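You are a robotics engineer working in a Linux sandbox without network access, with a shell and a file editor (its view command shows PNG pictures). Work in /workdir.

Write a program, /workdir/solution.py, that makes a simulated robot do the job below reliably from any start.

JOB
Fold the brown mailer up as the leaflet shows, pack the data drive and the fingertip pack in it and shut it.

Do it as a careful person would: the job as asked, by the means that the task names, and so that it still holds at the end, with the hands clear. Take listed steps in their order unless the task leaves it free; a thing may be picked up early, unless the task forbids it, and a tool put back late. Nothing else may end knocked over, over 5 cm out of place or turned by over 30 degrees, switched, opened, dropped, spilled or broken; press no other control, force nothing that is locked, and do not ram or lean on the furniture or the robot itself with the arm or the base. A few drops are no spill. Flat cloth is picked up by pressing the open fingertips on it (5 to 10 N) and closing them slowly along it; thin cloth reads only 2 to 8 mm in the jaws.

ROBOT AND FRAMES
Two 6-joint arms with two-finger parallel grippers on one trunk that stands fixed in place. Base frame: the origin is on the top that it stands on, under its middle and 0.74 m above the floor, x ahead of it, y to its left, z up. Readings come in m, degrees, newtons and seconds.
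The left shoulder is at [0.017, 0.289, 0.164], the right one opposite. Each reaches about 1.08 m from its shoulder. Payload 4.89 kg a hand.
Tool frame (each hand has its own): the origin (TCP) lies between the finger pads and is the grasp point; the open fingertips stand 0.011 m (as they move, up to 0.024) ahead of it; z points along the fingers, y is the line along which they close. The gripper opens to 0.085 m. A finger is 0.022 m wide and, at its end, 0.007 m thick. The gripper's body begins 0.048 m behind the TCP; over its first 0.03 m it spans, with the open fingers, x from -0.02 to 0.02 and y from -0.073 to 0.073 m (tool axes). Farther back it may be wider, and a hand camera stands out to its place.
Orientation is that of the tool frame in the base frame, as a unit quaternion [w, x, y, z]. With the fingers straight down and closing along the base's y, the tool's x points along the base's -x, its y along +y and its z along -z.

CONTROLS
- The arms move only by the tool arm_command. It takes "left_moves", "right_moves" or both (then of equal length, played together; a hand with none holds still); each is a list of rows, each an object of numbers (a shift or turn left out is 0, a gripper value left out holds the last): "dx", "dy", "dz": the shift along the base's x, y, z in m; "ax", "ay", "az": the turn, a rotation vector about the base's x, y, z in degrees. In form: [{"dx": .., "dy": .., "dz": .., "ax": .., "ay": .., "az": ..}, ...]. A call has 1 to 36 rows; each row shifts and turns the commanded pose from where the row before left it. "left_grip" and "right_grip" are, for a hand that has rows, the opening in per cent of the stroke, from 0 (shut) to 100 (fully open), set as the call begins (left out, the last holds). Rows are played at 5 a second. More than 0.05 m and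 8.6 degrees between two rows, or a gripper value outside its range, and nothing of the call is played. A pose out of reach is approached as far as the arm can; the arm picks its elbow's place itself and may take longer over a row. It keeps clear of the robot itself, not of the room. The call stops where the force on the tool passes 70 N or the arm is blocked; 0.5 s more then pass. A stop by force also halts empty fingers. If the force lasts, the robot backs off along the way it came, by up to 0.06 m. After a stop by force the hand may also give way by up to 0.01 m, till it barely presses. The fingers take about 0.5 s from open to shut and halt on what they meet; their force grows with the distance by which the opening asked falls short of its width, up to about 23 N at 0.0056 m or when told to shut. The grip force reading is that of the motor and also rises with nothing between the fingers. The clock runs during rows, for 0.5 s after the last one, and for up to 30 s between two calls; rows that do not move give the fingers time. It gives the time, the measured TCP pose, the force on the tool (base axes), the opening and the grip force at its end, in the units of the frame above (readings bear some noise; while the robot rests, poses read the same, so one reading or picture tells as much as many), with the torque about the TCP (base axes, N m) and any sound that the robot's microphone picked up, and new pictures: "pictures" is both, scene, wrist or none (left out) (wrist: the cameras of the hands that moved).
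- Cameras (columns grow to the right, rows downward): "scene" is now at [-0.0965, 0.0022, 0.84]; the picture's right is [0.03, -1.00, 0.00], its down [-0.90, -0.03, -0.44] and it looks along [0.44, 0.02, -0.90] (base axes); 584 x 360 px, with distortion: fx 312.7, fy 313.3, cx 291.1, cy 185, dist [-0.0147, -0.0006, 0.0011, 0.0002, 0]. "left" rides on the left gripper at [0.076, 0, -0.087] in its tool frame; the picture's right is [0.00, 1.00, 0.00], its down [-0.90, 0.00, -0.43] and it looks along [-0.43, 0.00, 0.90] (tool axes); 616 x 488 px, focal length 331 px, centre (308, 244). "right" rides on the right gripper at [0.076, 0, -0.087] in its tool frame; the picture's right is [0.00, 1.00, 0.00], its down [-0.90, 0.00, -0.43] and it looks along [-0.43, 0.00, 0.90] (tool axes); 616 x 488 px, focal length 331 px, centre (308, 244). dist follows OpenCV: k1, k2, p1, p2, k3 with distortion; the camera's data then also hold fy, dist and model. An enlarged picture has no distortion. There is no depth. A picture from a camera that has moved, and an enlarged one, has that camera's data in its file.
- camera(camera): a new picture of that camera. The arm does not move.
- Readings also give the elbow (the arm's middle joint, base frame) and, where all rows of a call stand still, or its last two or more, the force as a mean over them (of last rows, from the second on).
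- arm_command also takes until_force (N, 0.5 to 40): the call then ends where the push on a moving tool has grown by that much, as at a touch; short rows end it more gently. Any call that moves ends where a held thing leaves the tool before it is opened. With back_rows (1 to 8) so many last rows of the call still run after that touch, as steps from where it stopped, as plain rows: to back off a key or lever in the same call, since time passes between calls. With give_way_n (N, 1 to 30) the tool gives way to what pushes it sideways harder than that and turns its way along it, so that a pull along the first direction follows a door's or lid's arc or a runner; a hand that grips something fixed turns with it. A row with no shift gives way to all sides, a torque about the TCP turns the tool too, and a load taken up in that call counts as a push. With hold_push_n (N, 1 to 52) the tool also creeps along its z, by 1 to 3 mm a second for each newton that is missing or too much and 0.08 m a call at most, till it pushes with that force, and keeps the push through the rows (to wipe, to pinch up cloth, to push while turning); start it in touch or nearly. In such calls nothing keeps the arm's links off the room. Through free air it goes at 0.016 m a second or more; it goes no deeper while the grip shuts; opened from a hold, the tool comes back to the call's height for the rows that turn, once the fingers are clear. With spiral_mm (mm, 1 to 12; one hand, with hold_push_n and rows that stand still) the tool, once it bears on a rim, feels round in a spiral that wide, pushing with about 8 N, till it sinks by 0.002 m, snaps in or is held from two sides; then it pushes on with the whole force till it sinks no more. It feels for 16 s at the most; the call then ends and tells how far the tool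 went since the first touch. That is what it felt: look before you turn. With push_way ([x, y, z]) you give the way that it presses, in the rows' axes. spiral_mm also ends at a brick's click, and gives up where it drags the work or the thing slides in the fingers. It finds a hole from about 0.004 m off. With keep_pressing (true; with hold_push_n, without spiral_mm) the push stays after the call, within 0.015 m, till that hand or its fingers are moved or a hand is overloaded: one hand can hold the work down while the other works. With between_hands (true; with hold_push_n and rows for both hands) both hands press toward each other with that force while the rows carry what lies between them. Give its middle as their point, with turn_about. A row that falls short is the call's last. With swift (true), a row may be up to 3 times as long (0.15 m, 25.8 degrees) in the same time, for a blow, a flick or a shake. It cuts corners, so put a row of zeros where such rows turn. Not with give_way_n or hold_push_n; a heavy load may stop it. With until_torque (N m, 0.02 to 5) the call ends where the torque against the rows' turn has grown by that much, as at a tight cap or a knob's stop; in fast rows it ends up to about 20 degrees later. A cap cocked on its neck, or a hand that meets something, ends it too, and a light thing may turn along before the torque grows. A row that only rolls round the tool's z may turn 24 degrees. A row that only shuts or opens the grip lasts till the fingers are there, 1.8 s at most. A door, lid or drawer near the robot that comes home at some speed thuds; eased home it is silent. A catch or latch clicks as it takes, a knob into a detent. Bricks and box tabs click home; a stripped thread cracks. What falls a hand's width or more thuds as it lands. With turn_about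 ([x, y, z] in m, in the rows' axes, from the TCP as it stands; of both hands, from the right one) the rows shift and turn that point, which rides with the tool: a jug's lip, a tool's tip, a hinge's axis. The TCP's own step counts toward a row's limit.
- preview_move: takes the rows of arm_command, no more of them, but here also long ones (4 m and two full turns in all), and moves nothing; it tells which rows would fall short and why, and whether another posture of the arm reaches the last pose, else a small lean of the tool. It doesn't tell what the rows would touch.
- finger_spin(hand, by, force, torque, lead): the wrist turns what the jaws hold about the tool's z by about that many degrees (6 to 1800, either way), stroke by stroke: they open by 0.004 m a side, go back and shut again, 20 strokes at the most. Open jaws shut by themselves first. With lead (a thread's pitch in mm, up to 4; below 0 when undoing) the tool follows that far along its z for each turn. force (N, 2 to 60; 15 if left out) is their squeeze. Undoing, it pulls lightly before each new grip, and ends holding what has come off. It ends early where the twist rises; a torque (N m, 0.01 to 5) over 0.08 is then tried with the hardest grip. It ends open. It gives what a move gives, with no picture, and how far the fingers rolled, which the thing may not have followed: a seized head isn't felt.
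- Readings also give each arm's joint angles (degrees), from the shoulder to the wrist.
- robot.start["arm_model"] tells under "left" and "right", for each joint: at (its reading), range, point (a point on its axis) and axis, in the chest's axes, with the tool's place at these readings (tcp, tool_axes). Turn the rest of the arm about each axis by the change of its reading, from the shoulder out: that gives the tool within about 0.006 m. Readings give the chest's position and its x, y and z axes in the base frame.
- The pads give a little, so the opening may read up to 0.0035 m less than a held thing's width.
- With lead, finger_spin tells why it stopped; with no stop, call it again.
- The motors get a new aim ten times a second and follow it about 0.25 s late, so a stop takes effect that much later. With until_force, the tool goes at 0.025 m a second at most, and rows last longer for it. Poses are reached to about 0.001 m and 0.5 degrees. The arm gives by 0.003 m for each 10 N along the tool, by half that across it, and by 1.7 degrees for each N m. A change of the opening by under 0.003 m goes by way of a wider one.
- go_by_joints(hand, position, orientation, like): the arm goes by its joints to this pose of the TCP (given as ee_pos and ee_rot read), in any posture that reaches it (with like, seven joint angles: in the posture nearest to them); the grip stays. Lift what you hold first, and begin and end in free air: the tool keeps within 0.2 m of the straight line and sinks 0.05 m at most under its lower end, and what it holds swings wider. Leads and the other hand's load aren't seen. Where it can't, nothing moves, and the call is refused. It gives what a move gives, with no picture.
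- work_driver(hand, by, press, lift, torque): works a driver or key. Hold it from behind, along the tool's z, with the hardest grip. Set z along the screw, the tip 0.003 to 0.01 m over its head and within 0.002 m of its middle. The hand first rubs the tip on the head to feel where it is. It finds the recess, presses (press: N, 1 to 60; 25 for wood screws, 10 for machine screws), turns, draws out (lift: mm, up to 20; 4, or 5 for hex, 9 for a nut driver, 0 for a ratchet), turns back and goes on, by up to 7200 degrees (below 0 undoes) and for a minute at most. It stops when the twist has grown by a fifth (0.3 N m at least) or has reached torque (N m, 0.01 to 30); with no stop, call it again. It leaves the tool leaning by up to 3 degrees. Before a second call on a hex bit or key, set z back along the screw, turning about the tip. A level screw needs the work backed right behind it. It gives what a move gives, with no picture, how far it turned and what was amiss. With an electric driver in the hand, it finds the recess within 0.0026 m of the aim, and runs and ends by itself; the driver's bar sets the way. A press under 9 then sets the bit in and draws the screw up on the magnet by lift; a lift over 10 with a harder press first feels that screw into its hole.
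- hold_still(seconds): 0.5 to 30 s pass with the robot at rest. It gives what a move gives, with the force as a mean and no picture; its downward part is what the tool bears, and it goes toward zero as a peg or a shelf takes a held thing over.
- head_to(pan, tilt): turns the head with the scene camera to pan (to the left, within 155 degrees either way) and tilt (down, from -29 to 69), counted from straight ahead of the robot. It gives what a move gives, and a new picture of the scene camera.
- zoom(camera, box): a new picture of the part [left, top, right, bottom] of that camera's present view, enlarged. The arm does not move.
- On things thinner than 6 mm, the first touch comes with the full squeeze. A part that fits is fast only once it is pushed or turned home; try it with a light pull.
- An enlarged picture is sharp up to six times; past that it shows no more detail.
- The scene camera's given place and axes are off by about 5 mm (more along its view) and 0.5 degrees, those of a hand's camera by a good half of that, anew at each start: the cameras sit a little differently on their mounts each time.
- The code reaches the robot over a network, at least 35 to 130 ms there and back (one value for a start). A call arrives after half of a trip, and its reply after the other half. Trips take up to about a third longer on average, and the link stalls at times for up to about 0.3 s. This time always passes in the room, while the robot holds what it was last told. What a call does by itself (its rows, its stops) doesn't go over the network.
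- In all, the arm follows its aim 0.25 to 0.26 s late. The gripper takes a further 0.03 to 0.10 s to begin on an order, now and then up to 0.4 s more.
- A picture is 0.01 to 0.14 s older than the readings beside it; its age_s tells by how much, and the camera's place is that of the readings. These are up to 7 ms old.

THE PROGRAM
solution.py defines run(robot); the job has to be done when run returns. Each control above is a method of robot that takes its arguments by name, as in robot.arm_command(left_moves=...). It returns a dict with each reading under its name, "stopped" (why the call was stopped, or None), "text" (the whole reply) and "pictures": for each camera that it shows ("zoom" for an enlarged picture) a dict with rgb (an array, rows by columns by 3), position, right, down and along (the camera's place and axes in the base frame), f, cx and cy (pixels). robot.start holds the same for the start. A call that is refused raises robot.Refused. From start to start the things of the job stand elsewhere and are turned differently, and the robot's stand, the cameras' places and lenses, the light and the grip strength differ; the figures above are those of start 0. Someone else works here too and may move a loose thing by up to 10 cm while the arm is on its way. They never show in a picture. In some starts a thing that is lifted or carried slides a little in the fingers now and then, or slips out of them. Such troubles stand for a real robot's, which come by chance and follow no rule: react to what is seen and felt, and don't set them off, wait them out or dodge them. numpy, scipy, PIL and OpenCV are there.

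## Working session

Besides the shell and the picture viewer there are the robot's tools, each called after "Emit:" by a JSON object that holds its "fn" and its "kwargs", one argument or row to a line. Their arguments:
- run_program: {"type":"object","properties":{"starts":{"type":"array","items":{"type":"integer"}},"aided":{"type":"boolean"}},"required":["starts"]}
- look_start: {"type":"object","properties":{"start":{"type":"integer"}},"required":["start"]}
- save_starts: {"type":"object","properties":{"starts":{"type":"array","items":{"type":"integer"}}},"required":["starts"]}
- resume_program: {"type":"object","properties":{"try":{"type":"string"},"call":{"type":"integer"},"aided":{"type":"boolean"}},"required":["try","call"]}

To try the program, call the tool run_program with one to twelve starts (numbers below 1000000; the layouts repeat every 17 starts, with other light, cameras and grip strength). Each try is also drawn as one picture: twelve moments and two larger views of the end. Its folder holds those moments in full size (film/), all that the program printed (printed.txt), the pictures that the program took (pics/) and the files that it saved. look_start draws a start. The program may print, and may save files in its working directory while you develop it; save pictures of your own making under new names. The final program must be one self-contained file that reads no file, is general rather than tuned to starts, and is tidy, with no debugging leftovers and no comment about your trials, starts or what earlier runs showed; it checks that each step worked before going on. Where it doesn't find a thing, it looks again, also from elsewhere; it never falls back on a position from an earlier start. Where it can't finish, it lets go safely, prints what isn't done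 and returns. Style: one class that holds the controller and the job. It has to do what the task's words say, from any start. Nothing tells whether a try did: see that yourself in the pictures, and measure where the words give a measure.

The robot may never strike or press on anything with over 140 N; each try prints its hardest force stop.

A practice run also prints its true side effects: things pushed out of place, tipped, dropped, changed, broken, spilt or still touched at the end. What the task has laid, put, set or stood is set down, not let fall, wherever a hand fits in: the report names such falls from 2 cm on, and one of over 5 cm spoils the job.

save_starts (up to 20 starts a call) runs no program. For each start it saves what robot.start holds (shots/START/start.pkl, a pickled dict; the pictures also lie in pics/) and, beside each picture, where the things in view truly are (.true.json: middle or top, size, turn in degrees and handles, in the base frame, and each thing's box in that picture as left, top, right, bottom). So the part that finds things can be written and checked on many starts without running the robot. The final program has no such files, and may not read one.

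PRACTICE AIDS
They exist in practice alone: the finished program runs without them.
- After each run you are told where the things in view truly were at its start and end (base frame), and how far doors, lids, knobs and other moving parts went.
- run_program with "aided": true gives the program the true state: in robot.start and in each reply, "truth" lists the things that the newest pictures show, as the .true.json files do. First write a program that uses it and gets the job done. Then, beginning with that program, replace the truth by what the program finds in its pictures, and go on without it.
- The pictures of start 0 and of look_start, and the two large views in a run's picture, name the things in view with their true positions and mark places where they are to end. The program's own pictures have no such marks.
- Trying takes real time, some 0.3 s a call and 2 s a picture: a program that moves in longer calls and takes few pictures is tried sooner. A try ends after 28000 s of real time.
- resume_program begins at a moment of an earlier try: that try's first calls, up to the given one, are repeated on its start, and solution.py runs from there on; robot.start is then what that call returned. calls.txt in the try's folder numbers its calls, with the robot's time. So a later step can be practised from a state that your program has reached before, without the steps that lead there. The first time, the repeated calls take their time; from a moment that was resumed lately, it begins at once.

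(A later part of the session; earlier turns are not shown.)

```bash
cd /workdir; ls; wc -l src/*; cat mk.sh; cat src/60_job.py
```

```text
__pycache__
arm.py
dry.py
dry2.py
dry3.py
edge.py
exp.py
exp_full.py
exp_side1.py
fitprev.py
geo.py
last.sh
lg.sh
lib.py
lib_v2.py
mk.sh
mont.py
pics
rect.py
res.sh
runs
shots
sm.py
solution.py
src
src_043
src_045pre
start0
tmp
  167 src/10_head.py
  260 src/20_pictures.py
  220 src/30_arm.py
  127 src/40_poses.py
  316 src/50_control.py
  573 src/60_job.py
  104 src/dev.py
   25 src/x_roll.py
 1792 total
#!/bin/sh
# mk.sh [final]: builds solution.py from src
cd /workdir
if [ "$1" = final ]; then cat src/[1-6]*.py > solution.py; else cat src/[1-6]*.py src/dev.py $1 > solution.py; fi
python -c "import ast;ast.parse(open('solution.py').read())"
    # ------------------------------------------------------------ moving the things

    def grasps(self, start, into_box):
        """Ways to grasp a thing at start, the safest first, each with the room (mm) that the arm has to keep.

        The grasp leans along the thing's length, alike at both ends of the way so that the thing is set down flat.
        Only on the way to a spot on the table may the jaws come at it askew, and turn it as they shut.
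        """
        if into_box:
            leans = (25, 0), (20, 0), (30, 0), (15, 0), (35, -8), (40, -16), (40, 0), (45, -24)
            rounds = (8, 0), (0, 0)
        else:
            leans = (25, 0), (10, 0), (35, 0), (45, 0), (55, 0), (35, 18), (48, 18)
            rounds = [*itertools.product((8, 0), (0, 12, -12, 24, -24)), (0, 32), (0, -32)]
        own = LEFT if start[1] > 0 else RIGHT
        for (room, skew), hand, (lean, offset), spin, flip in itertools.product(
                rounds, (own, -own), leans, (180, 0), (0, 180)):
            grasp = lean, spin, offset, skew
            pick = item_grasp(start + vec(0, 0, flip), 2, *grasp)
            if arm_model(hand, pick, 85)[0] and not any(alike(pick, tried) for tried in self.tried_grasps):
                yield room, dict(hand=hand, flip=flip, grasp=grasp, pick=pick)

    def plan_transfer(self, name, goals, height, mailer=None):
        """A way to take a thing at this height to one of the places in goals: on the table, or in the given mailer."""
        start, width = self.items[name], ITEMS[name][2]
        surface = CARD if mailer else 0
        plates = self.obstacles(mailer, besides=name)
        body = rods(*[(vec(-35, y, 10), vec(35, y, 10), 12, 4) for y in (-16, 16)])
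        for room, plan in self.grasps(start, into_box=bool(mailer)):
            hand, pick, grasp = plan['hand'], plan['pick'], plan['grasp'][:3]
            held = item_grasp(vec(0, 0, 0), 2, *grasp)
            load = np.c_[held[1].inv().apply(body[:, :3] - held[0]), body[:, 3]]
            for x, y, z in ((430, 320, 260), (540, 450, 330), (380, 600, 330), (600, 200, 400)):
                aside = vec(x, -hand * y, z), parked(-hand)[1]
                around = self.spheres(-hand, aside), plates, self.edge
                if (path_clearance(hand, column(pick, (85, 40, 0)), 85, *around) < room
                        or not route(hand, parked(hand), shifted(pick, 0, 0, 70), 85, *around)):
                    continue
                for goal in goals:
                    put = item_grasp(goal, surface + 2, *grasp)
                    if path_clearance(hand, column(put, (85, 50, 25, 0)), width + 8, *around) < room / 2:
                        continue
                    carry = route(hand, shifted(pick, 0, 0, height), shifted(put, 0, 0, height - surface),
                                  width, *around, load)
                    if carry and all(pose[0][0] < max(self.edge - 15, pick[0][0]) for pose in carry):
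                        return dict(plan, aside=aside, height=height, carry=carry, put=put, goal=goal)
        return None

    def close_on(self, name, plan):
        """Take a last look at a thing from just above it, feel the way down round it, and shut the jaws."""
        hand, planned = plan['hand'], self.items[name]

        def grasp(z):
            yaw = planned[2] + wrap(self.items[name][2] - planned[2], 180) + plan['flip']
            return item_grasp(vec(*self.items[name][:2], yaw), z, *plan['grasp'])

        self.tried_grasps.append(plan['pick'])
        self.travel(-hand, plan['aside'])
        self.travel(hand, grasp(72), gap=85)
        there = self.spot_item(name, [self.view(HAND[hand]), self.zoom_on(planned)], planned, 0.45)
        moved = self.items[name] - planned
        if not there or np.linalg.norm(moved[:2]) > 20 or abs(wrap(moved[2], 180)) > 12:
            raise RuntimeError(f'the {name} is not where it was')
        self.play({hand: [grasp(z) for z in (72, 50, 25)]})
        if self.play({hand: line(self.aim[hand], grasp(2), 5)}, until_force=8):
            self.play({hand: column(self.aim[hand], (20, 40))})
            raise RuntimeError(f'a finger meets something on the way down to the {name}')
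        for gap in (ITEMS[name][2] + 16, ITEMS[name][2] + 5):
            self.play({hand: column(grasp(2), (0, 0))}, gap)
        self.grip(hand, 0, rest=1)

    def transfer(self, name, plan):
        """Carry a thing along a plan. If the way is barred, it is taken back and set down where it lay."""
        hand, width = plan['hand'], ITEMS[name][2]

        def check_hold():
            if not self.holds(hand, width):
                raise RuntimeError(f'the {name} is not in the jaws')

        def lower(pose):
            self.play({hand: line(self.aim[hand], shifted(pose, 0, 0, -3), 10)}, until_force=5, carrying=True)
            return self.aim[hand][0][2] - pose[0][2]

        self.close_on(name, plan)
        pick = self.aim[hand]
        lift = column(pick, span(0, plan['height'], 15))
        try:
            for path in (lift, plan['carry']):
                check_hold()
                self.play({hand: path}, carrying=True)
            check_hold()
            if lower(plan['put']) > 28:
                raise RuntimeError(f'the {name} caught on something on its way down')
            self.items[name] = plan['goal']
        except RuntimeError:
            if self.holds(hand, width):
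                way = [pick, *lift, *plan['carry'], plan['put']]
                self.play({hand: way[nearest_on(way, self.aim[hand])[0]:0:-1] + lift[:1]}, carrying=True)
                lower(pick)
            raise
        finally:
            self.grip(hand, min(max(self.opening(hand), width) + 10, 85))
            rise = max(plan['height'] + 28 - self.aim[hand][0][2], 35)
            self.play({hand: column(self.aim[hand], span(0, rise, 15))})

    def relocate(self, name):
        """Set a thing down at a spot that is clear of the blank's sweep and easy to pick from."""
        side = LEFT if self.items[name][1] > 0 else RIGHT
        spots = [vec(x, side * y, yaw)
                 for y in (405, 370) for x in (min(self.edge - 62, 300), 265) for yaw in (0, -side * 25)]
        others = [place for other, place in self.items.items() if other != name]
        spots = [spot for spot in spots if all(np.linalg.norm(spot[:2] - place[:2]) > 100 for place in others)]
        plan = spots and self.plan_transfer(name, spots, 20)
        if not plan:
            raise RuntimeError(f'no hand can take the {name} where it lies')
        self.transfer(name, plan)
        self.park(plan['hand'])
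        self.park(-plan['hand'])
        self.find_item(name)

    def plan_packing(self, name, place, fold):
        """The way into the free half of the box that stands at place."""
        sides = [LEFT, RIGHT] if self.items[name][1] > 0 else [RIGHT, LEFT]
        for _, v in self.packed.values():
            sides = [-np.sign(v)]
        goals = [place + rz(place[2]).apply((-4, side * 35, 0)) for side in sides]
        return self.plan_transfer(name, goals, 85, mailer_plates(place, fold))

    def look_inside(self, name):
        """Tell whether a thing lies in the box."""
        hand = max(HAND, key=lambda hand: np.linalg.norm(self.aim[hand][0] - parked(hand)[0]) - self.aim[hand][0][2])
        self.park(-hand)
        self.travel(hand, overview(hand, self.place[0] + 120, hand * self.place[1] + 20, 22, 0), gap=85)
        found = inside_box(self.view(HAND[hand]), self.place, name)
        self.park(hand)
        if found is not None:
            self.packed[name] = found
        return found is not None

    def pack(self, name, again):
        self.square_up()
        if again:
            if self.look_inside(name):
                return
            self.find_item(name)
        plan = self.plan_packing(name, self.place, self.fold)
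        if not plan:
            self.relocate(name)
            plan = self.plan_packing(name, self.place, self.fold)
        if not plan:
            raise RuntimeError(f'no way is found to take the {name} into the box')
        self.transfer(name, plan)
        if not self.look_inside(name):
            raise RuntimeError(f'the {name} is not seen in the box')

    # ------------------------------------------------------------ the flat blank and its end walls

    def corner_fingers(self, side, place, room, heights):
        """A finger of each hand at opposite corners of the blank, in the base frame.

        It is lower where the card sags over the table's edge, and leans more where it is near its own shoulder.
        """
        goals = {}
        for hand in HAND:
            corner = to_base(place, (vec(-hand * side * 76, hand * 180, 0), DOWN))[0]
            sag = np.clip((corner[0] - self.edge - 20) / 4, 0, 5)
            least = np.interp(np.hypot(corner[0] - 60, corner[1] - 420 * hand), [170, 270], [30, 10])
            for lean in np.arange(least, 38, 2):
                goals[hand] = to_base(place, corner_finger(hand, side, room, heights[hand] - sag, lean))
                if clearance(hand, goals[hand], 0, MAST[-1:], [], self.edge) > 0:
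                    break
        return goals

    def plan_turn(self):
        """Which side's ears to hang over the table's edge, the blank's places on its way there, and the things in the way.

        A blank that lies near a shoulder is slid toward the middle before it is turned.
        """
        plans = []
        for side, offset, slide in itertools.product((LEFT, RIGHT), (90, 60, 30, 0), (0, 0.6, 1)):
            goal = vec(self.edge - 63, -side * offset, -90 * side)
            if not all(arm_model(-end * side, to_base(goal, ear_pinch(end, side, angle, away)), 30)[0]
                       for end in (FRONT, BACK) for angle, away in ((0, 60), (30, 70), (45, 0), (90, 0), (135, 0))):
                continue
            between = self.place + slide * vec(self.edge - 110 - self.place[0], -self.place[1], 0)
            places = sliding(self.place, between) + sliding(between, goal)
            room, gaps = 20, dict.fromkeys(self.items, 25)
            for place in [self.place] + places[::-4]:
                fingers = self.corner_fingers(side, place, 6, dict.fromkeys(HAND, 5))
                for hand in HAND:
                    room = min(room, clearance(hand, fingers[hand], 0, self.spheres(-hand, fingers[-hand]), [], self.edge))
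                plates = mailer_plates(place, {}).values()
                for name, lies in self.items.items():
                    rim = rz(lies[2]).apply(ring(*ITEMS[name][0][:2], 2)) + vec(*lies[:2], 0)
                    gaps[name] = min(gaps[name], *(plate_distance(plate, rim).min() for plate in plates))
            in_way = [name for name, gap in gaps.items() if gap < 4]
            score = (room + 20 * min(room, 0) + sum(gaps.values()) / 4 - 25 * len(in_way) - 15 * slide
                     - abs(goal[2] - self.place[2]) / 8)
            plans.append((score, side, places, in_way))
        return max(plans, key=lambda plan: plan[0])[1:]

    def turn_blank(self):
        """Slide the blank, caged between two fingers, until the ears of one side hang over the table's edge."""
        side, places, in_way = self.plan_turn()
        self.first_side, goal = side, places[-1]
        if near(self.place, goal, 10, 4):
            return goal
        for name in ITEMS:
            if name in in_way or not self.plan_packing(name, self.packing_place(), FORMED):
                self.find_item(name)
                self.relocate(name)
                self.check_place(HAND)

        def fingers_to(room, z, **options):
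            self.reach_both(self.corner_fingers(side, self.place, room, dict.fromkeys(HAND, z)), **options)

        self.swing_both(self.corner_fingers(side, self.place, 12, dict.fromkeys(HAND, 80)), gap=0)
        self.check_place(HAND)
        fingers_to(12, 6)
        fingers_to(12, -2, step=3, rest=1)
        fingers_to(1.5, -0.3, step=3, rest=1)
        heights = dict.fromkeys(HAND, -0.3)
        for stretch in np.array_split(places, len(places) // 8 + 1):
            steps = [self.corner_fingers(side, place, 1.5, heights) for place in stretch]
            self.play({hand: [step[hand] for step in steps] for hand in HAND})
            self.place = stretch[-1]
            for hand in HAND:
                position, push = self.measured(hand)[0], self.force(hand)[2]
                if position[0] < self.edge:
                    above = position[2] - self.aim[hand][0][2] + heights[hand] + 0.3
                    change = max(push - 2, 0) / 2.7 if push > 1.5 else -above
                    heights[hand] = np.clip(heights[hand] + 0.7 * change, -2.5, 1.5)
        fingers_to(6, 4)
        fingers_to(10, 120)
        return goal

    def fold_end_walls(self, again):
        """Pinch an ear of each end wall and fold the wall far over, so that it springs back to upright."""
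        self.look(HAND, WALL_DOUBTS if again else ())
        flat = not any(self.fold.get(('wall', end)) for end in (FRONT, BACK))
        goal = self.turn_blank() if flat else self.place
        side = self.first_side
        hands = {BACK: side, FRONT: -side}
        self.swing_both({hand: to_base(self.place, (vec(end * 150, side * 200, 180), pointing((0, -0.4 * side, -1), (end, 0, 0))))
                         for end, hand in hands.items()})
        self.look()
        if not near(self.place, goal, 14, 5):
            raise RuntimeError('the blank is not at the edge of the table')
        angles = {end: self.fold.get(('wall', end), 0) for end in hands}

        def pinches(least, away):
            return {hand: to_base(self.place, ear_pinch(end, side, max(angles[end], least), away)) for end, hand in hands.items()}

        def fold(end, angle):
            self.sweep(hands[end], lambda a: ear_pinch(end, side, a), angles[end], angle, 6, rest=1)
            angles[end] = self.fold['wall', end] = angle
            self.check_pinch(hands[end])

        self.reach_both(pinches(30, 70), gap=30)
        self.reach_both(pinches(0, 60))
        self.reach_both(pinches(0, 0), step=15, rest=1)
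        self.reach_both(pinches(0, 0), gap=0, rest=2)
        for hand in HAND:
            self.check_pinch(hand)
        self.check_place()
        for end, seconds, after in ((FRONT, 6, 40), (BACK, 5, 76)):
            fold(end, 135)
            self.wait(seconds)
            fold(end, after)
        self.carry(HAND, vec(self.edge - 73, np.clip(goal[1], -30, 30), -90 * side))
        self.let_go(side, 70)
        self.overfold_back_wall(side)
        fold(FRONT, 75)
        self.let_go(-side, 70)
        self.fold.update({('wall', FRONT): 80, ('wall', BACK): 82, 'lid': 0})
        self.look(doubts=WALL_DOUBTS)
        if self.fold['wall', FRONT] < 60 or self.fold['wall', BACK] < 70:
            raise RuntimeError('the end walls do not stand')

    def overfold_back_wall(self, hand):
        """The lid's weight pulls the back wall down, so it is pushed further over than a pinch can take it."""
        start = back_wall_push(hand, 68, 12)
        self.swing_to(hand, shifted(start, -30, hand * 150, 30), gap=0)
        self.reach(hand, start)
        self.sweep(hand, lambda a: back_wall_push(hand, a), 68, 158, 5, rest=1)
        self.wait(8)
        self.sweep(hand, lambda a: back_wall_push(hand, a), 158, 78, 5)
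        self.shift(hand, -20, hand * 190, 60)

    # ------------------------------------------------------------ the side walls

    def packing_place(self):
        return vec(self.edge - 95, 0, 0)

    def hold_front_wall(self, hand):
        angle = self.fold['wall', FRONT]
        self.shift(hand, 0, 0, 50)
        self.swing_to(hand, front_wall_pinch(hand, angle, 80), gap=60)
        self.check_place()
        self.pinch(hand, front_wall_pinch(hand, angle))
        self.sweep(hand, lambda a: front_wall_pinch(hand, a), angle, 89, 7.5, rest=1)
        self.fold['wall', FRONT] = 89
        self.check_place()

    def square_up(self):
        """Find the open box, and slide it back to its place if it has left it."""
        self.look(HAND)
        off = self.place - self.packing_place()
        if not -10 < off[0] < 28 or abs(off[1]) > 25 or abs(off[2]) > 7:
            hand = LEFT if off[1] > 0 else RIGHT
            self.hold_front_wall(hand)
            self.carry([hand], self.packing_place())
            self.let_go(hand)
            self.park(hand)
            self.look(HAND)

    def fold_ear(self, end, side):
        """Push an ear far over, so that it springs back to square."""
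        wall, start = self.fold['wall', end], -20 if end == BACK else -5
        first = ear_push(end, side, start, wall, 8)
        outside = shifted(first, end * (22 if end == BACK else 6), 0, 0)
        self.swing_to(side, shifted(outside, 0, side * 80, 60), gap=0)
        self.reach(side, outside)
        self.reach(side, first, step=10)
        self.sweep(side, lambda a: ear_push(end, side, a, wall), start, 153, 7, rest=1)
        self.wait(6)
        self.sweep(side, lambda a: ear_push(end, side, a, wall), 153, 65, 10)
        self.shift(side, 0, side * 50, 50)
        self.fold['ear', end, side] = 89

    def right_back_wall(self, side):
        """Push the lid's wing forward, so that the back ear lies low enough for the side wall to roll over it."""
        def at(u, up=0):
            return touching((u, side * 122, 145 + up), (-1, 0, 0), leaning(side, 0, 10))

        self.swing_to(side, shifted(at(-110, 60), 0, side * 70, 0), gap=0)
        self.reach(side, at(-135, 40))
        self.reach(side, at(-130))
        self.reach(side, at(-56), step=12, rest=3)
        self.reach(side, at(-95), step=4)
        self.shift(side, 0, side * 80, 0)
        self.fold['wall', BACK] = 86

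    def roll_side(self, side):
        """Raise the outer wall from below, then roll the inner wall over the ears between the closing fingers."""
        self.clicks = 0
        self.swing_to(side, (vec(30, side * 290, 60), from_side(side, 70)), gap=0)
        self.reach(side, (vec(30, side * 285, -50), from_side(side, 100)))
        self.reach(side, side_wall_push(side, 0, 25))
        self.sweep(side, lambda a: side_wall_push(side, a), 0, 90, 6, rest=1)
        self.wait(3)
        self.shift(side, 0, 0, 15, count=2, gap=50)
        first, inward = (50, 4) if self.fold.get(('inner', side)) else (80, 0)
        self.reach(side, shifted(side_roll(side, 0, first), 0, -side * inward, 0), count=5, gap=first, rest=1)
        self.fold.update(side_angles(side, 90, 88, 92))
        for gap, start, end, bias in ((first, 0, 90, inward), (55, 90, 122, inward), (38, 122, 146, 0)):
            self.sweep(side, lambda bend: shifted(side_roll(side, bend, gap), 0, -side * bias, 0), start, end, 7,
                       gap=gap, rest=1)
            if self.opening(side) > gap + 5:
                break
        else:
            self.squeeze_side(side)
        self.grip(side, min(self.opening(side) + 28, 85))
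        self.withdraw(side, 90)

    def squeeze_side(self, side):
        """Bring the tabs over the floor into their slots. Where they stick, rocking the jaws eases them on."""
        for gap in (38, 28, 19):
            self.reach(side, side_squeeze(side, gap), count=3, gap=gap, rest=1)
        self.reach(side, side_squeeze(side, max(self.opening(side) - 9, 10)), count=3, gap=0, rest=2)
        for _ in range(5):
            if self.opening(side) < 11:
                break
            gap = max(self.opening(side) - 6, 10)
            self.follow(side, [side_squeeze(side, gap, tilt) for tilt in (-3, -6, -3, 0, 3, 6, 6, 3, 0)], rest=1)
        self.reach(side, side_squeeze(side, max(self.opening(side), 10)), rest=1)
        self.grip(side, 8, rest=2)
        self.grip(side, 12)

    def seat_tabs(self, side):
        """Press on the wall's top until both tabs have clicked home; tell whether the wall stays locked."""
        for v in (103, 101, 105):
            top = touching((-15, side * v, 66), UP, from_side(side, 0, 15))
            self.reach(side, shifted(top, 0, 0, 14), gap=0)
            self.reach(side, shifted(top, 0, 0, -9), step=3, rest=3)
            self.reach(side, top, step=4)
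            self.shift(side, 0, 0, 50)
            self.shift(side, 30, side * 60, 80)
            if not self.side_locked(side):
                return False
            if self.clicks >= 2:
                break
        return True

    def side_locked(self, side):
        self.look(doubts=[side_doubts(side)])
        return self.fold['outer', side] > 80

    def close_side(self, side, again):
        """One hand holds the box by its front wall and turns this side to the table's edge; the other folds."""
        holder = -side
        if again or side != self.first_side:
            self.look(HAND, [side_doubts(side)] if again else ())
        self.hold_front_wall(holder)
        if self.fold['outer', side] < 80:
            self.carry([holder], vec(self.edge - 83, 0, -50 * side))
            self.look()
            for _ in range(3):
                for end in (BACK, FRONT):
                    if self.fold.get(('ear', end, side), 0) < 60:
                        self.fold_ear(end, side)
                self.look(HAND, [[{('ear', end, side): angle} for angle in (-15, 10, 35)] for end in (BACK, FRONT)])
                if min(self.fold['ear', end, side] for end in (BACK, FRONT)) > 60:
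                    break
            else:
                raise RuntimeError('an ear is not folded in')
            for attempt in range(3):
                if attempt or again or side == self.first_side:
                    self.right_back_wall(side)
                self.roll_side(side)
                if self.side_locked(side) and self.seat_tabs(side):
                    break
            else:
                raise RuntimeError('the side wall springs open again')
            self.fold['wall', BACK] = 89
            self.park(side)
        self.carry([holder], vec(self.edge - 83, 30 * side, 0) if side == self.first_side else self.packing_place())
        self.let_go(holder)
        self.park(holder)

    # ------------------------------------------------------------ the lid

    def hold_tuck(self, hand, depth):
        pinch = tuck_pinch(hand, depth)
        self.swing_to(hand, withdrawn(pinch, depth + 30), gap=80)
        self.check_place()
        self.pinch(hand, pinch)
        self.check_place()

    def fold_wing(self, side):
        """One hand holds the lid by its tuck flap; the other folds the wing far over, so that it stays square."""
        self.square_up()
        self.hold_tuck(-side, 66)
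        start = wing_push(side, -5, 12)
        self.swing_to(side, shifted(start, 30, side * 20, 110), gap=0)
        self.reach(side, shifted(start, 0, 0, 70))
        self.reach(side, start)
        self.sweep(side, lambda a: wing_push(side, a), -5, 160, 8, rest=1)
        self.wait(6)
        self.sweep(side, lambda a: wing_push(side, a), 160, 70, 12)
        self.shift(side, 20, side * 20, 90)
        self.fold['wing', side] = 92
        self.park(side)
        self.let_go(-side, 90)
        self.park(-side)
        self.look(HAND, [[{('wing', side): angle} for angle in (0, 30, 55)]])
        if self.fold['wing', side] < 80:
            raise RuntimeError('the wing is not folded in')

    def crease_tuck(self, hand):
        """Fold the tuck flap only to square: its spring against the front wall is what holds the lid shut."""
        self.hold_tuck(hand, 38)
        self.sweep(hand, lambda a: tuck_pinch(hand, 38, min(a, 18), max(a - 18, 0.3 * a)), 0, 122, 6, rest=1)
        self.wait(4)
        self.sweep(hand, lambda a: tuck_pinch(hand, 38, 6 + (a - 56) / 4, a), 104, 56, 6)
        self.let_go(hand, 60)
        self.fold.update(lid=3, tuck=58)

    def shut_lid(self, again):
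        """One hand steers the tuck flap in behind the front wall while the other backs the box."""
        pusher, backer = RIGHT, LEFT
        if again:
            self.look(HAND, LID_DOUBTS)
        if self.fold['lid'] < 15:
            self.square_up()
        if self.fold.get('tuck', 0) < 40:
            self.crease_tuck(pusher)
            self.look([backer], LID_DOUBTS)
            if self.fold['tuck'] < 40:
                raise RuntimeError('the tuck flap is not folded')
        if self.fold['lid'] < 68:
            self.tuck_in(pusher, backer)
        else:
            self.swing_to(pusher, shifted(lid_press(pusher, 81), 0, 0, 60), gap=LID_GAP)
            self.reach(pusher, lid_press(pusher, 81), step=5)
        self.sweep(pusher, lambda a: lid_press(pusher, a), 81, 91, 1.2, rest=1)
        self.wait(8)
        self.fold.update(lid=89, tuck=91)
        self.shift(pusher, 0, 0, 8, step=4)
        self.shift(pusher, 0, 0, 72)
        self.park(pusher)
        self.wait(5)
        self.look(HAND, LID_DOUBTS)
        if self.fold['lid'] < 85:
            raise RuntimeError('the lid does not stay shut')

    def tuck_in(self, pusher, backer):
        lid, tuck = self.fold['lid'], self.fold['tuck']
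        if lid < 15:
            lids, tucks = [6, 20, 35, 55, 66, 73], [56, 76, 92, 110, 115, 112]
        else:
            lids, tucks = [lid + 2, max(55, lid + 8), 66, 73], [tuck - 2, 110, 115, 112]

        def push(angle, away=0):
            return tuck_push(pusher, angle, np.interp(angle, lids, tucks), away)

        def push_on(start, end):
            self.sweep(pusher, push, start, end, 1.5 if lid < 15 else 0.5, rest=1)
            self.fold.update(lid=end - 4, tuck=np.interp(end, lids, tucks))

        self.swing_to(pusher, shifted(push(lids[0], 40), 50, 0, 30), gap=LID_GAP)
        self.reach(pusher, push(lids[0], 25))
        self.check_place([backer])
        self.reach(pusher, push(lids[0]))
        backed = max(33, lids[0])
        push_on(lids[0], backed)
        stop = touching((-68, backer * 25, 45), (-1, 0, 0), leaning(backer, -4, 14), 85)
        self.travel(backer, to_base(self.place, shifted(stop, -15, backer * 70, 190)), gap=85)
        self.reach(backer, shifted(stop, -12, backer * 15, 80))
        self.reach(backer, shifted(stop, -12, 0, 0))
        self.reach(backer, stop, step=4)
        pressed = max(52, lids[1] - 3)
        push_on(backed, pressed)
        lag = {hand: rz(-self.place[2]).apply(self.measured(hand)[0] - self.aim[hand][0])[0] for hand in HAND}
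        self.place = self.place + vec(*cs(self.place[2]), 0) * (lag[backer] - lag[pusher] - 1.5)
        push_on(pressed, 74)
        self.sweep(pusher, lambda a: lid_press(pusher, a), 73.5, 81, 0.7, rest=1)
        self.fold.update(lid=80, tuck=96)
        self.reach(backer, shifted(stop, -12, 0, 0))
        self.reach(backer, shifted(stop, -12, backer * 40, 190))
        self.park(backer)

    # ------------------------------------------------------------ the whole job

    def steps(self):
        """What is to be done, the method that does it (told whether it is a repeat), and how often it may be tried."""
        return [
            ('finding the blank and the things', lambda again: self.survey(), 3),
            ('folding the front and back walls', self.fold_end_walls, 5),
            ('closing the first side wall', lambda again: self.close_side(self.first_side, again), 4),
            ('closing the second side wall', lambda again: self.close_side(-self.first_side, again), 4),
            *[(f'packing the {name}', lambda again, name=name: self.pack(name, again), 6) for name in ITEMS],
            *[(f'folding the {HAND[side]} wing', lambda again, side=side: self.fold_wing(side), 4) for side in HAND],
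            ('shutting the lid', self.shut_lid, 5),
        ]

    def attempt(self, title, step, tries):
        blocks = 0
        for number in range(tries):
            try:
                if number:
                    self.clear_hands()
                step(number > 0)
                return True
            except (RuntimeError, self.robot.Refused) as setback:
                print(f'While {title}: {setback}')
                blocks += 'blocked' in str(setback)
                if blocks > 1:
                    break
        return False

    def run(self):
        steps = self.steps()
        for number, (title, step, tries) in enumerate(steps):
            if not self.attempt(title, step, tries):
                self.attempt('letting go', lambda again: self.clear_hands(), 1)
                print('Not done:', ', '.join(title for title, _, _ in steps[number:]))
                return
        print('The mailer is folded, packed and shut.')


def run(robot):
    MailerJob(robot).run()
```

```bash
cd /workdir; cat src/10_head.py src/40_poses.py src/dev.py
```

```text
"""Fold a roll-end mailer from its flat blank, pack two things in it and shut it.

Lengths are in mm and angles in degrees; metres appear only at the robot's interface.
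The box frame has its origin under the middle of the mailer's floor, u toward the front wall,
v to the left and z up. A side of the box, and a hand, is +1 for left and -1 for right;
an end is +1 for the front wall and -1 for the back wall, which carries the lid.
A pose is a pair (position of the TCP, rotation).
"""
import itertools

import cv2
import numpy as np
from scipy.optimize import least_squares
from scipy.spatial.transform import Rotation as Rot

LEFT, RIGHT = 1, -1
FRONT, BACK = 1, -1
HAND = {LEFT: 'left', RIGHT: 'right'}
UP = np.array([0., 0., 1.])
DOWN = Rot.from_quat([0, 1, 0, 0])

# The blank: thickness, and where its creases lie.
CARD = 3.0
END_CREASE, SIDE_CREASE, EAR_CREASE, WING_CREASE = 66.5, 108.0, 105.2, 97.2
WALL, LID, TUCK, WALL_TOP = 63.2, 130.6, 57.0, 6.7
EAR_END = 167.2

# The opening of the jaws that puts one finger on the tuck flap and the other over the lid.
LID_GAP = 42

# How far the room's wall, which the elbows could reach, lies behind the table's front edge.
ROOM_DEPTH = 740

# The things to pack: length, width and height inside any bevel, their colour, and their width in the jaws.
ITEMS = {'data drive': ((85., 49., 15.), 'dark', 52.), 'fingertip pack': ((75., 48., 20.), 'blue', 48.)}


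# ---------------------------------------------------------------- geometry

def vec(*values):
    return np.array(values, float)


def cs(angle):
    return np.cos(np.radians(angle)), np.sin(np.radians(angle))


def wrap(angle, period=360):
    return (angle + period / 2) % period - period / 2


def rx(angle):
    return Rot.from_rotvec([np.radians(angle), 0, 0])


def ry(angle):
    return Rot.from_rotvec([0, np.radians(angle), 0])


def rz(angle):
    return Rot.from_rotvec([0, 0, np.radians(angle)])


def span(start, end, step=7.5):
    """Even steps from start (left out) to end."""
    return np.linspace(start, end, int(abs(end - start) / step) + 2)[1:]


def near(place, other, distance, angle):
    return np.linalg.norm(place[:2] - other[:2]) < distance and abs(place[2] - other[2]) < angle


def sliding(place, goal, distance=7.5, angle=2.25):
    """Places (x, y, yaw) in small steps from place (left out) to goal."""
    count = np.ceil(np.linalg.norm(goal[:2] - place[:2]) / distance + abs(goal[2] - place[2]) / angle)
    return list(np.linspace(place, goal, int(count) + 1)[1:])


def rectangle(u0, u1, v0, v1):
    return [(u0, v0), (u1, v0), (u1, v1), (u0, v1)]


def blank_panels():
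    """Each panel of the flat blank: its parent, a point on its crease, the crease's axis, its outline."""
    lid, tuck = -END_CREASE - WALL, -END_CREASE - WALL - LID
    top = SIDE_CREASE + WALL
    inner = top + WALL_TOP
    panels = {
        'floor': (None, (0, 0), (0, 0), rectangle(-END_CREASE, END_CREASE, -SIDE_CREASE, SIDE_CREASE)),
        ('wall', FRONT): ('floor', (END_CREASE, 0), (0, -1), rectangle(END_CREASE, 129, -EAR_CREASE, EAR_CREASE)),
        ('wall', BACK): ('floor', (-END_CREASE, 0), (0, 1), rectangle(lid, -END_CREASE, -EAR_CREASE, EAR_CREASE)),
        'lid': (('wall', BACK), (lid, 0), (0, 1), rectangle(tuck, lid, -WING_CREASE, WING_CREASE)),
        'tuck': ('lid', (tuck, 0), (0, 1), [(tuck, -91.3), (tuck, 91.3), (-300, 91.3), (-312, 85), (tuck - TUCK, 72),
                                            (tuck - TUCK, -72), (-312, -85), (-300, -91.3)]),
    }
    for s in (LEFT, RIGHT):
        def add(name, parent, crease, outline):
            panels[name] = (parent, (0, s * crease), (s, 0), [(u, s * v) for u, v in outline])
        for e in (FRONT, BACK):
            add(('ear', e, s), ('wall', e), EAR_CREASE, [(e * u, v) for u, v in (
                (69.5, EAR_CREASE), (127.5, EAR_CREASE), (125.5, 142.5), (112, EAR_END), (69.5, EAR_END))])
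        add(('outer', s), 'floor', SIDE_CREASE, rectangle(-68, 68, SIDE_CREASE, top))
        add(('top', s), ('outer', s), top, rectangle(-64, 64, top, inner))
        add(('inner', s), ('top', s), inner, [(-63.5, inner), (63.5, inner), (61, 240.5), (-61, 240.5)])
        add(('wing', s), 'lid', WING_CREASE, [(-132.5, WING_CREASE), (-141, 117), (-160, 135), (-188, 151),
                                              (-233.5, 151), (-253, WING_CREASE)])
    return panels


def side_angles(side, outer, top, inner):
    return {('outer', side): outer, ('top', side): top, ('inner', side): inner}


def side_doubts(side):
    """A side wall is locked, sprung open after rolling, sprung back after raising, or flat."""
    return [side_angles(side, *angles) for angles in ((90, 88, 92), (51, 32, 68), (51, 20, 30), (48, 0, 0), (0, 0, 0))]


PANELS = blank_panels()
FORMED = {('wall', FRONT): 90, ('wall', BACK): 90, **side_angles(LEFT, 90, 90, 90), **side_angles(RIGHT, 90, 90, 90)}
WALL_DOUBTS = [[{('wall', end): angle} for angle in (0, 15, 30, 45, 60, 72, 82)] for end in (BACK, FRONT)]
LID_DOUBTS = [[{'lid': lid, 'tuck': tuck} for lid, tuck in (
    (0, 0), (3, 58), (20, 60), (30, 60), (38, 60), (45, 60), (52, 60), (72, 100), (80, 96), (89, 91))]]


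def mailer_plates(place, fold):
    """The mailer at place (x, y, yaw) with its creases at the angles in fold.

    A plate is (rotation matrix, offset, outline, thickness).
    """
    plates = {}
    for name, (parent, point, axis, outline) in PANELS.items():
        if parent is None:
            turn, offset = rz(place[2]).as_matrix(), vec(place[0], place[1], 0)
        else:
            crease = vec(*point, CARD / 2)
            bend = cv2.Rodrigues(vec(*axis, 0) * np.radians(fold.get(name, 0)))[0]
            turn, offset = plates[parent][:2]
            turn, offset = turn @ bend, offset + turn @ (crease - bend @ crease)
        plates[name] = (turn, offset, np.array(outline, float), CARD)
    return plates


def item_plates(name, place, z=0.):
    length, width, height = ITEMS[name][0]
    outline = np.array(rectangle(-length / 2, length / 2, -width / 2, width / 2))
    return {name: (rz(place[2]).as_matrix(), vec(place[0], place[1], z), outline, height)}


def plate_corners(plate):
    turn, offset, outline, thickness = plate
    return np.vstack([np.c_[outline, np.full(len(outline), z)] for z in (0, thickness)]) @ turn.T + offset


def plate_distance(plate, points):
    """Distance of each point from a convex plate."""
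    turn, offset, outline, thickness = plate
    local = (points - offset) @ turn
    edge = np.roll(outline, -1, 0) - outline
    arm = local[:, None, :2] - outline
    along = np.clip((arm * edge).sum(-1) / (edge * edge).sum(-1), 0, 1)
    aside = np.linalg.norm(arm - along[..., None] * edge, axis=-1).min(1)
    cross = edge[:, 0] * arm[..., 1] - edge[:, 1] * arm[..., 0]
    aside[(cross >= 0).all(1) | (cross <= 0).all(1)] = 0
    return np.hypot(aside, np.maximum(np.abs(local[:, 2] - thickness / 2) - thickness / 2, 0))


# ---------------------------------------------------------------- hand poses on the mailer (box frame)

def with_wall(pose, end, angle):
    """A pose given on the flat end wall, when that wall stands at angle."""
    return hinged(pose, vec(end * END_CREASE, 0, CARD / 2), ry(-end * angle))


def corner_finger(hand, side, room, z, lean):
    """A shut finger in the corner between an ear and a side flap, leant over the card so as not to ride up on it."""
    end = -hand * side
    return touching((end * (75 + room), hand * (EAR_END + 11 + room), z), UP, leaning(hand, -10 * end, -lean))


def ear_pinch(end, side, angle, away=0):
    c, s = cs(58 if end == BACK else 40)
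    pose = vec(end * (END_CREASE + 46), side * 154, CARD / 2), pointing((-c * end, -s * side, 0), (s * end, -c * side, 0))
    return with_wall(withdrawn(pose, away), end, angle)


def back_wall_push(side, angle, away=0):
    point, turn = with_wall((vec(-END_CREASE - 50, side * 40, -away), Rot.identity()), BACK, angle)
    c, s = cs(np.interp(angle, [68, 135], [58, 0]))
    return touching(point, turn.apply(-UP), rz(-side * 25) * pointing((s, 0, -c), (-1, 0, 0)))


def front_wall_pinch(hand, angle, away=0):
    pose = vec(END_CREASE + 46 + away, hand * 62, CARD / 2), pointing((-1, 0, 0), (0, hand, 0))
    return with_wall(pose, FRONT, angle)


def from_side(side, inward, forward=0):
    """Fingers tilted from straight down toward the box's middle; the wrist leans to the front."""
    (ci, si), (cf, sf) = cs(inward), cs(forward)
    return pointing((-sf, -side * si * cf, -ci * cf), (1, 0, 0))


def ear_push(end, side, angle, wall, away=0):
    if end == BACK:
        tool = from_side(side, np.interp(angle, [40, 130], [55, 15]), np.interp(angle, [15, 75], [0, 27]))
    else:
        tool = from_side(side, np.interp(angle, [0, 100], [25, 20]), np.interp(angle, [90, 150], [0, -2]))
    c, s = cs(angle)
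    normal = vec(0, side * s, -c)
    flat = vec(end * (END_CREASE + 32), side * (EAR_CREASE + 42 * c), CARD / 2 + 42 * s) + normal * (CARD / 2 + away)
    point, turn = with_wall((flat, Rot.identity()), end, wall)
    return touching(point, turn.apply(normal), tool)


def side_wall_push(side, angle, away=0):
    c, s = cs(angle)
    normal = vec(0, side * s, -c)
    point = vec(30, side * (SIDE_CREASE + 40 * c), CARD / 2 + 40 * s) + normal * (CARD / 2 + away)
    return touching(point, normal, from_side(side, np.interp(angle, [0, 60], [100, 90])))


def side_roll(side, bend, gap):
    """Open fingertips astride the upright outer wall and the inner wall, which is bent over by bend."""
    def way(angle):
        return vec(*cs(angle))
    crease = vec(SIDE_CREASE, CARD / 2 + WALL)
    outer = crease + CARD / 2 * way(0)
    inner = crease + WALL_TOP * way(90 + bend / 2) + CARD / 2 * way(bend)
    depth = min((gap - np.linalg.norm(inner - outer)) / (2 * cs(bend / 2)[0]), 52) if bend < 170 else 48
    v, z = (outer - depth * way(90) + inner + depth * way(90 + bend)) / 2
    tool = from_side(side, 90 - bend / 2, np.interp(bend, [40, 130], [0, 20]))
    return with_tip_at((np.interp(bend, [40, 130], [15, 0]), side * v, z), tool, gap)


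def side_squeeze(side, gap, tilt=0):
    """Fingertips low down astride the rolled wall, the outer finger against its outside."""
    return with_tip_at((0, side * (SIDE_CREASE + CARD / 2 - gap / 2), 14), from_side(side, tilt, 20), gap)


def tuck_pinch(hand, depth=66, lid=0, tuck=0):
    """A pinch from above on the tuck flap of the upright lid, carried along by the two creases."""
    pose = with_tip_at((-END_CREASE, hand * 55, CARD / 2 + WALL + LID + TUCK - depth), pointing(-UP, (0, hand, 0)))
    pose = hinged(pose, vec(-END_CREASE, 0, CARD / 2 + WALL + LID), ry(tuck))
    return hinged(pose, vec(-END_CREASE, 0, CARD / 2 + WALL), ry(lid))


def wing_push(side, angle, away=0):
    c, s = cs(angle)
    normal = vec(-c, side * s, 0)
    point = vec(-END_CREASE + 42 * s, side * (WING_CREASE + 42 * c), 145) + normal * (CARD / 2 + away)
    return touching(point, normal, leaning(side, np.interp(angle, [15, 115], [0, 34]), np.interp(angle, [30, 130], [0, 15])))


def tipped(angle):
    """The upward direction tipped toward the front wall."""
    c, s = cs(angle)
    return vec(s, 0, c)


def tuck_push(hand, lid, tuck, away=0):
    """The front finger on the outside of the tuck flap, where it both bends the flap and brings the lid down."""
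    tool = pointing(-tipped(np.interp(lid, [6, 33, 55], [0, 26, 32])), (0, hand, 0))
    normal = tipped(lid + tuck - 90)
    point = vec(-67, 0, CARD / 2 + WALL) + LID * tipped(lid) + 32 * tipped(lid + tuck) + normal * (CARD / 2 + away)
    front = np.sign(tool.apply((0, 1, 0))[0])
    tip = tool.apply([(0, front * (LID_GAP / 2 + thick), tip_reach(LID_GAP)) for thick in (0, 7)])
    return point - tip.mean(0) - normal * ((tip - tip.mean(0)) @ normal).min(), tool


def lid_press(hand, lid):
    """The rear finger of the same hand on top of the lid, while the front one swings clear of the flap."""
    tool = pointing(-tipped(np.interp(lid, [73, 81, 91], [32, 4, -6])), (0, hand, 0))
    rear = -np.sign(tool.apply((0, 1, 0))[0])
    point = vec(-66, 0, CARD / 2 + WALL) + np.interp(lid, [73, 81], [92, 100]) * tipped(lid) + CARD / 2 * tipped(lid - 90)
    return point - tool.apply((0, rear * LID_GAP / 2, tip_reach(LID_GAP))), tool


def item_grasp(place, z, lean, spin, offset, skew=0):
    """Jaws across a thing at place (x, y, yaw), wrist leant along its length, lowest fingertip corner at z."""
    point = vec(*place[:2], z) + rz(place[2]).apply((offset, 0, 0))
    return touching(point, UP, rz(place[2] + skew) * ry(lean) * rz(spin) * DOWN, 50)


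def to_base(place, pose):
    turn = rz(place[2])
    return vec(*place[:2], 0) + turn.apply(pose[0]), turn * pose[1]


def to_box(place, pose):
    turn = rz(-place[2])
    return turn.apply(pose[0] - vec(*place[:2], 0)), turn * pose[1]




# ================= dev only
import pickle, sys, time, builtins
LOG = open('log.txt', 'w')
def print(*a): builtins.print(*a, file=LOG, flush=True)
np.set_printoptions(precision=0, suppress=True, linewidth=200)
SHORT = {'front wall': ('wall', 1), 'back wall': ('wall', -1), 'lid': 'lid', 'tuck flap': 'tuck'}
for _n, _s in (('right', 1), ('left', -1)):
    SHORT.update({_n + ' front ear': ('ear', 1, _s), _n + ' back ear': ('ear', -1, _s), _n + ' outer wall': ('outer', _s),
                  _n + ' wall top': ('top', _s), _n + ' inner wall': ('inner', _s), _n + ' lid wing': ('wing', _s)})
def nm(k):
    if isinstance(k, str): return k
    if k[0] == 'wall': return 'FW' if k[1] > 0 else 'BW'
    if k[0] == 'ear': return ('f' if k[1] > 0 else 'b') + 'e' + '+-'[k[2] < 0]
    return k[0][0].upper() + '+-'[k[1] < 0]
class Spy:
    def __init__(s, robot): s.r = robot; s.start = robot.start; s.Refused = robot.Refused; s.T = {}; s.new = {}; s.n = 0; s.t = 0; s.note(robot.start)
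    def note(s, r):
        tr = r.get('truth') or []
        if isinstance(tr, dict): tr = tr['things']
        for t in tr:
            n = t['name'].replace('brown mailer ', '').replace('brown ', ''); s.T[n] = t; s.new[n] = t
        s.t = r.get('time', s.t)
    def __getattr__(s, name):
        def f(**k):
            r = getattr(s.r, name)(**k); s.n += 1; s.note(r); return r
        return f
_locate = locate_mailer
def locate_mailer(*a):
    Dev.share, _, Dev.seen = r = _locate(*a); return r
class Dev(MailerJob):
    FORCE = 16
    def __init__(s, robot): super().__init__(Spy(robot)); s.logs = []; s.views = []; s.states = {}
    def where(s):
        f = sys._getframe(2); o = []
        while f:
            if f.f_code.co_name not in ('play', 'follow', 'sweep', 'reach', 'reach_both', 'swing_both', 'swing_to', 'shift', 'withdraw', 'grip', 'wait', 'travel', '<lambda>', 'attempt', 'run', 'call', 'look', 'check_place', '<module>', '<listcomp>'): o.append(f'{f.f_code.co_name}:{f.f_lineno}')
            f = f.f_back
        return o[0] if o else ''
    def say(s, *a): print(f'#{s.robot.n} {s.robot.t:.0f}s', *a)
    def call(s, control, **k):
        super().call(control, **k); r = s.reply
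        std = ('time', 'left_', 'right_', 'chest', 'head pan', 'left joints allow', 'right joints allow', 'camera', 'picture', 'stops so far', 'hardest press')
        ex = ' | '.join(l for l in r['text'].split('\n') if l and not l.startswith(std)) if control != 'head_to' else ''
        ex = ex.replace('the force on the tool changed by as much as was asked', 'touch').replace('the commanded pose', 'cmd').split('; cmd')[0]
        F = {h: s.force(h) for h in HAND}
        if control == 'arm_command' and max(np.linalg.norm(f) for f in F.values()) > s.FORCE or (ex and 'hold' not in control) or 'heard' in ex:
            s.say('f', s.where(), *[f"{HAND[h][0]}{rz(-s.place[2]).apply(F[h])} g{s.opening(h):.0f}" for h in HAND if np.linalg.norm(F[h]) > 4], ex[:150])
    def play(s, *a, **k):
        r = super().play(*a, **k)
        s.states[s.robot.n] = pickle.dumps({n: v for n, v in vars(s).items() if n in ('aim', 'gap', 'white', 'camera_error', 'edge', 'place', 'fold', 'first_side', 'items', 'packed')})
        return r
    def make_view(s, camera, picture):
        v = super().make_view(camera, picture); s.views.append(v); return v
    def true_place(s):
        t = s.robot.T.get('mailer')
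        return vec(t['centre'][0] * 1000, t['centre'][1] * 1000, t['yaw'] - 90) if t else np.full(3, np.nan)
    def sweep(s, *a, **k):
        r = super().sweep(*a, **k); w = s.where()
        if w.split(':')[0] in ('push_on', 'shut_lid', 'tuck_in'):
            s.robot.new = {}; s.robot.camera(camera='scene'); T = {SHORT[n]: t['now'] for n, t in s.robot.new.items() if n in SHORT}
            s.say('P', w, 'off', s.true_place() - s.place, *[f'{nm(k)}{T[k]:.0f}' for k in ('lid', 'tuck', ('wall', 1), ('wall', -1), ('wing', 1), ('wing', -1)) if k in T], *[rz(-s.place[2]).apply(s.force(h)) for h in HAND])
        return r
    def look_inside(s, name):
        s.views = []; r = super().look_inside(name); t = s.robot.T.get(name)
        s.say('inside', name[:4], s.packed.get(name), t and (np.array(t['centre']) * 1000, t['yaw'], t['tilt'])); s.keep('inside', name=name, place=s.place); return r
    def keep(s, kind, **k):
        s.logs.append(dict(kind=kind, call=s.robot.n, truth=dict(s.robot.new), views=[{n: (cv2.imencode('.jpg', np.clip(x * 180, 0, 255).astype(np.uint8), [cv2.IMWRITE_JPEG_QUALITY, 95, cv2.IMWRITE_JPEG_SAMPLING_FACTOR, 0x111111])[1] if n == 'rgb' else cv2.imencode('.png', x.astype(np.uint8))[1] if n == 'clear' else x) for n, x in v.items() if n not in ('brown', 'blue', 'dark', 'bright')} for v in s.views[-3:]], **k))
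    def look(s, hands=(), doubts=()):
        s.robot.new = {}; s.views = []; before = s.place, dict(s.fold)
        try: return super().look(hands, doubts)
        finally:
            e = s.place - s.true_place(); e[2] = wrap(e[2]); T = {SHORT[n]: t['now'] for n, t in s.robot.new.items() if n in SHORT}
            s.last = getattr(s, 'last', {})
            o = ' '.join(f"{nm(k)}{a:.0f}" + (f"/{s.seen[k]:.0f}" if k in s.seen and abs(s.seen[k] - a) > 6 else '') for k, a in T.items() if abs(a - s.last.get(k, 0)) > 2.5 or (k in s.seen and abs(s.seen[k] - a) > 12))
            s.last.update(T)
            s.say('L', s.where(), s.place, 'moved', s.place - before[0], 'err', e, f'q{s.share:.2f}', o, *[f'{nm(k)}->{v:.0f}' for k, v in s.fold.items() if abs(v - before[1].get(k, 0)) > 9])
            s.keep('look', before=before, after=(s.place, dict(s.fold), dict(s.seen)), doubts=doubts, where=s.where())
    def spot_item(s, name, views, near=None, least=0.7):
        r = super().spot_item(name, views, near, least); t = s.robot.T.get(name)
        tp = vec(t['centre'][0] * 1000, t['centre'][1] * 1000, t['yaw']) if t else np.full(3, np.nan)
        e = s.items.get(name, np.zeros(3)) - tp; e[2] = wrap(e[2], 180)
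        s.say('I', s.where(), name[:4], r, 'true', tp, 'err', e, 'tilt', t and t['tilt'], 'z', t and t['centre'][2]); s.views = list(views); s.keep('item', name=name, near=near, where=s.where()); s.views = []
        return r
    def survey(s):
        super().survey(); s.say('survey', s.place, 'err', np.round(s.place - s.true_place(), 1).tolist(), 'edge', s.edge)
    def overfold_back_wall(s, hand):
        s.say('grip', s.reply[HAND[-hand] + '_grip_force']); super().overfold_back_wall(hand)
    def squeeze_side(s, side):
        n = s.robot.n; super().squeeze_side(side); s.say('squeeze calls', s.robot.n - n)
    def plan_turn(s):
        r = super().plan_turn(); s.say('turn', r[0], r[1][-1], len(r[1]), r[2]); return r
    def transfer(s, name, plan):
        s.say('transfer', name[:4], plan['hand'], plan['grasp'], plan['flip'], plan['goal']); super().transfer(name, plan)
    def save(s):
        pickle.dump(s.logs, open('looks.pkl', 'wb')); pickle.dump((s.states, {n: v for n, v in (s.scene or {}).items() if n in ('camera', 'position', 'axes', 'focal', 'centre', 'dist')}), open('states.pkl', 'wb'))
    def restore(s, state, scene):
        vars(s).update(pickle.loads(state)); s.packed = s.packed or {}; vars(s).pop('seen', None); s.scene = dict(scene, rgb=np.zeros((360, 584, 3)))
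def run(robot):
    job = Dev(robot); t = time.process_time()
    try: job.run()
    finally:
        job.say('end cpu', round(time.process_time() - t)); job.save()
```

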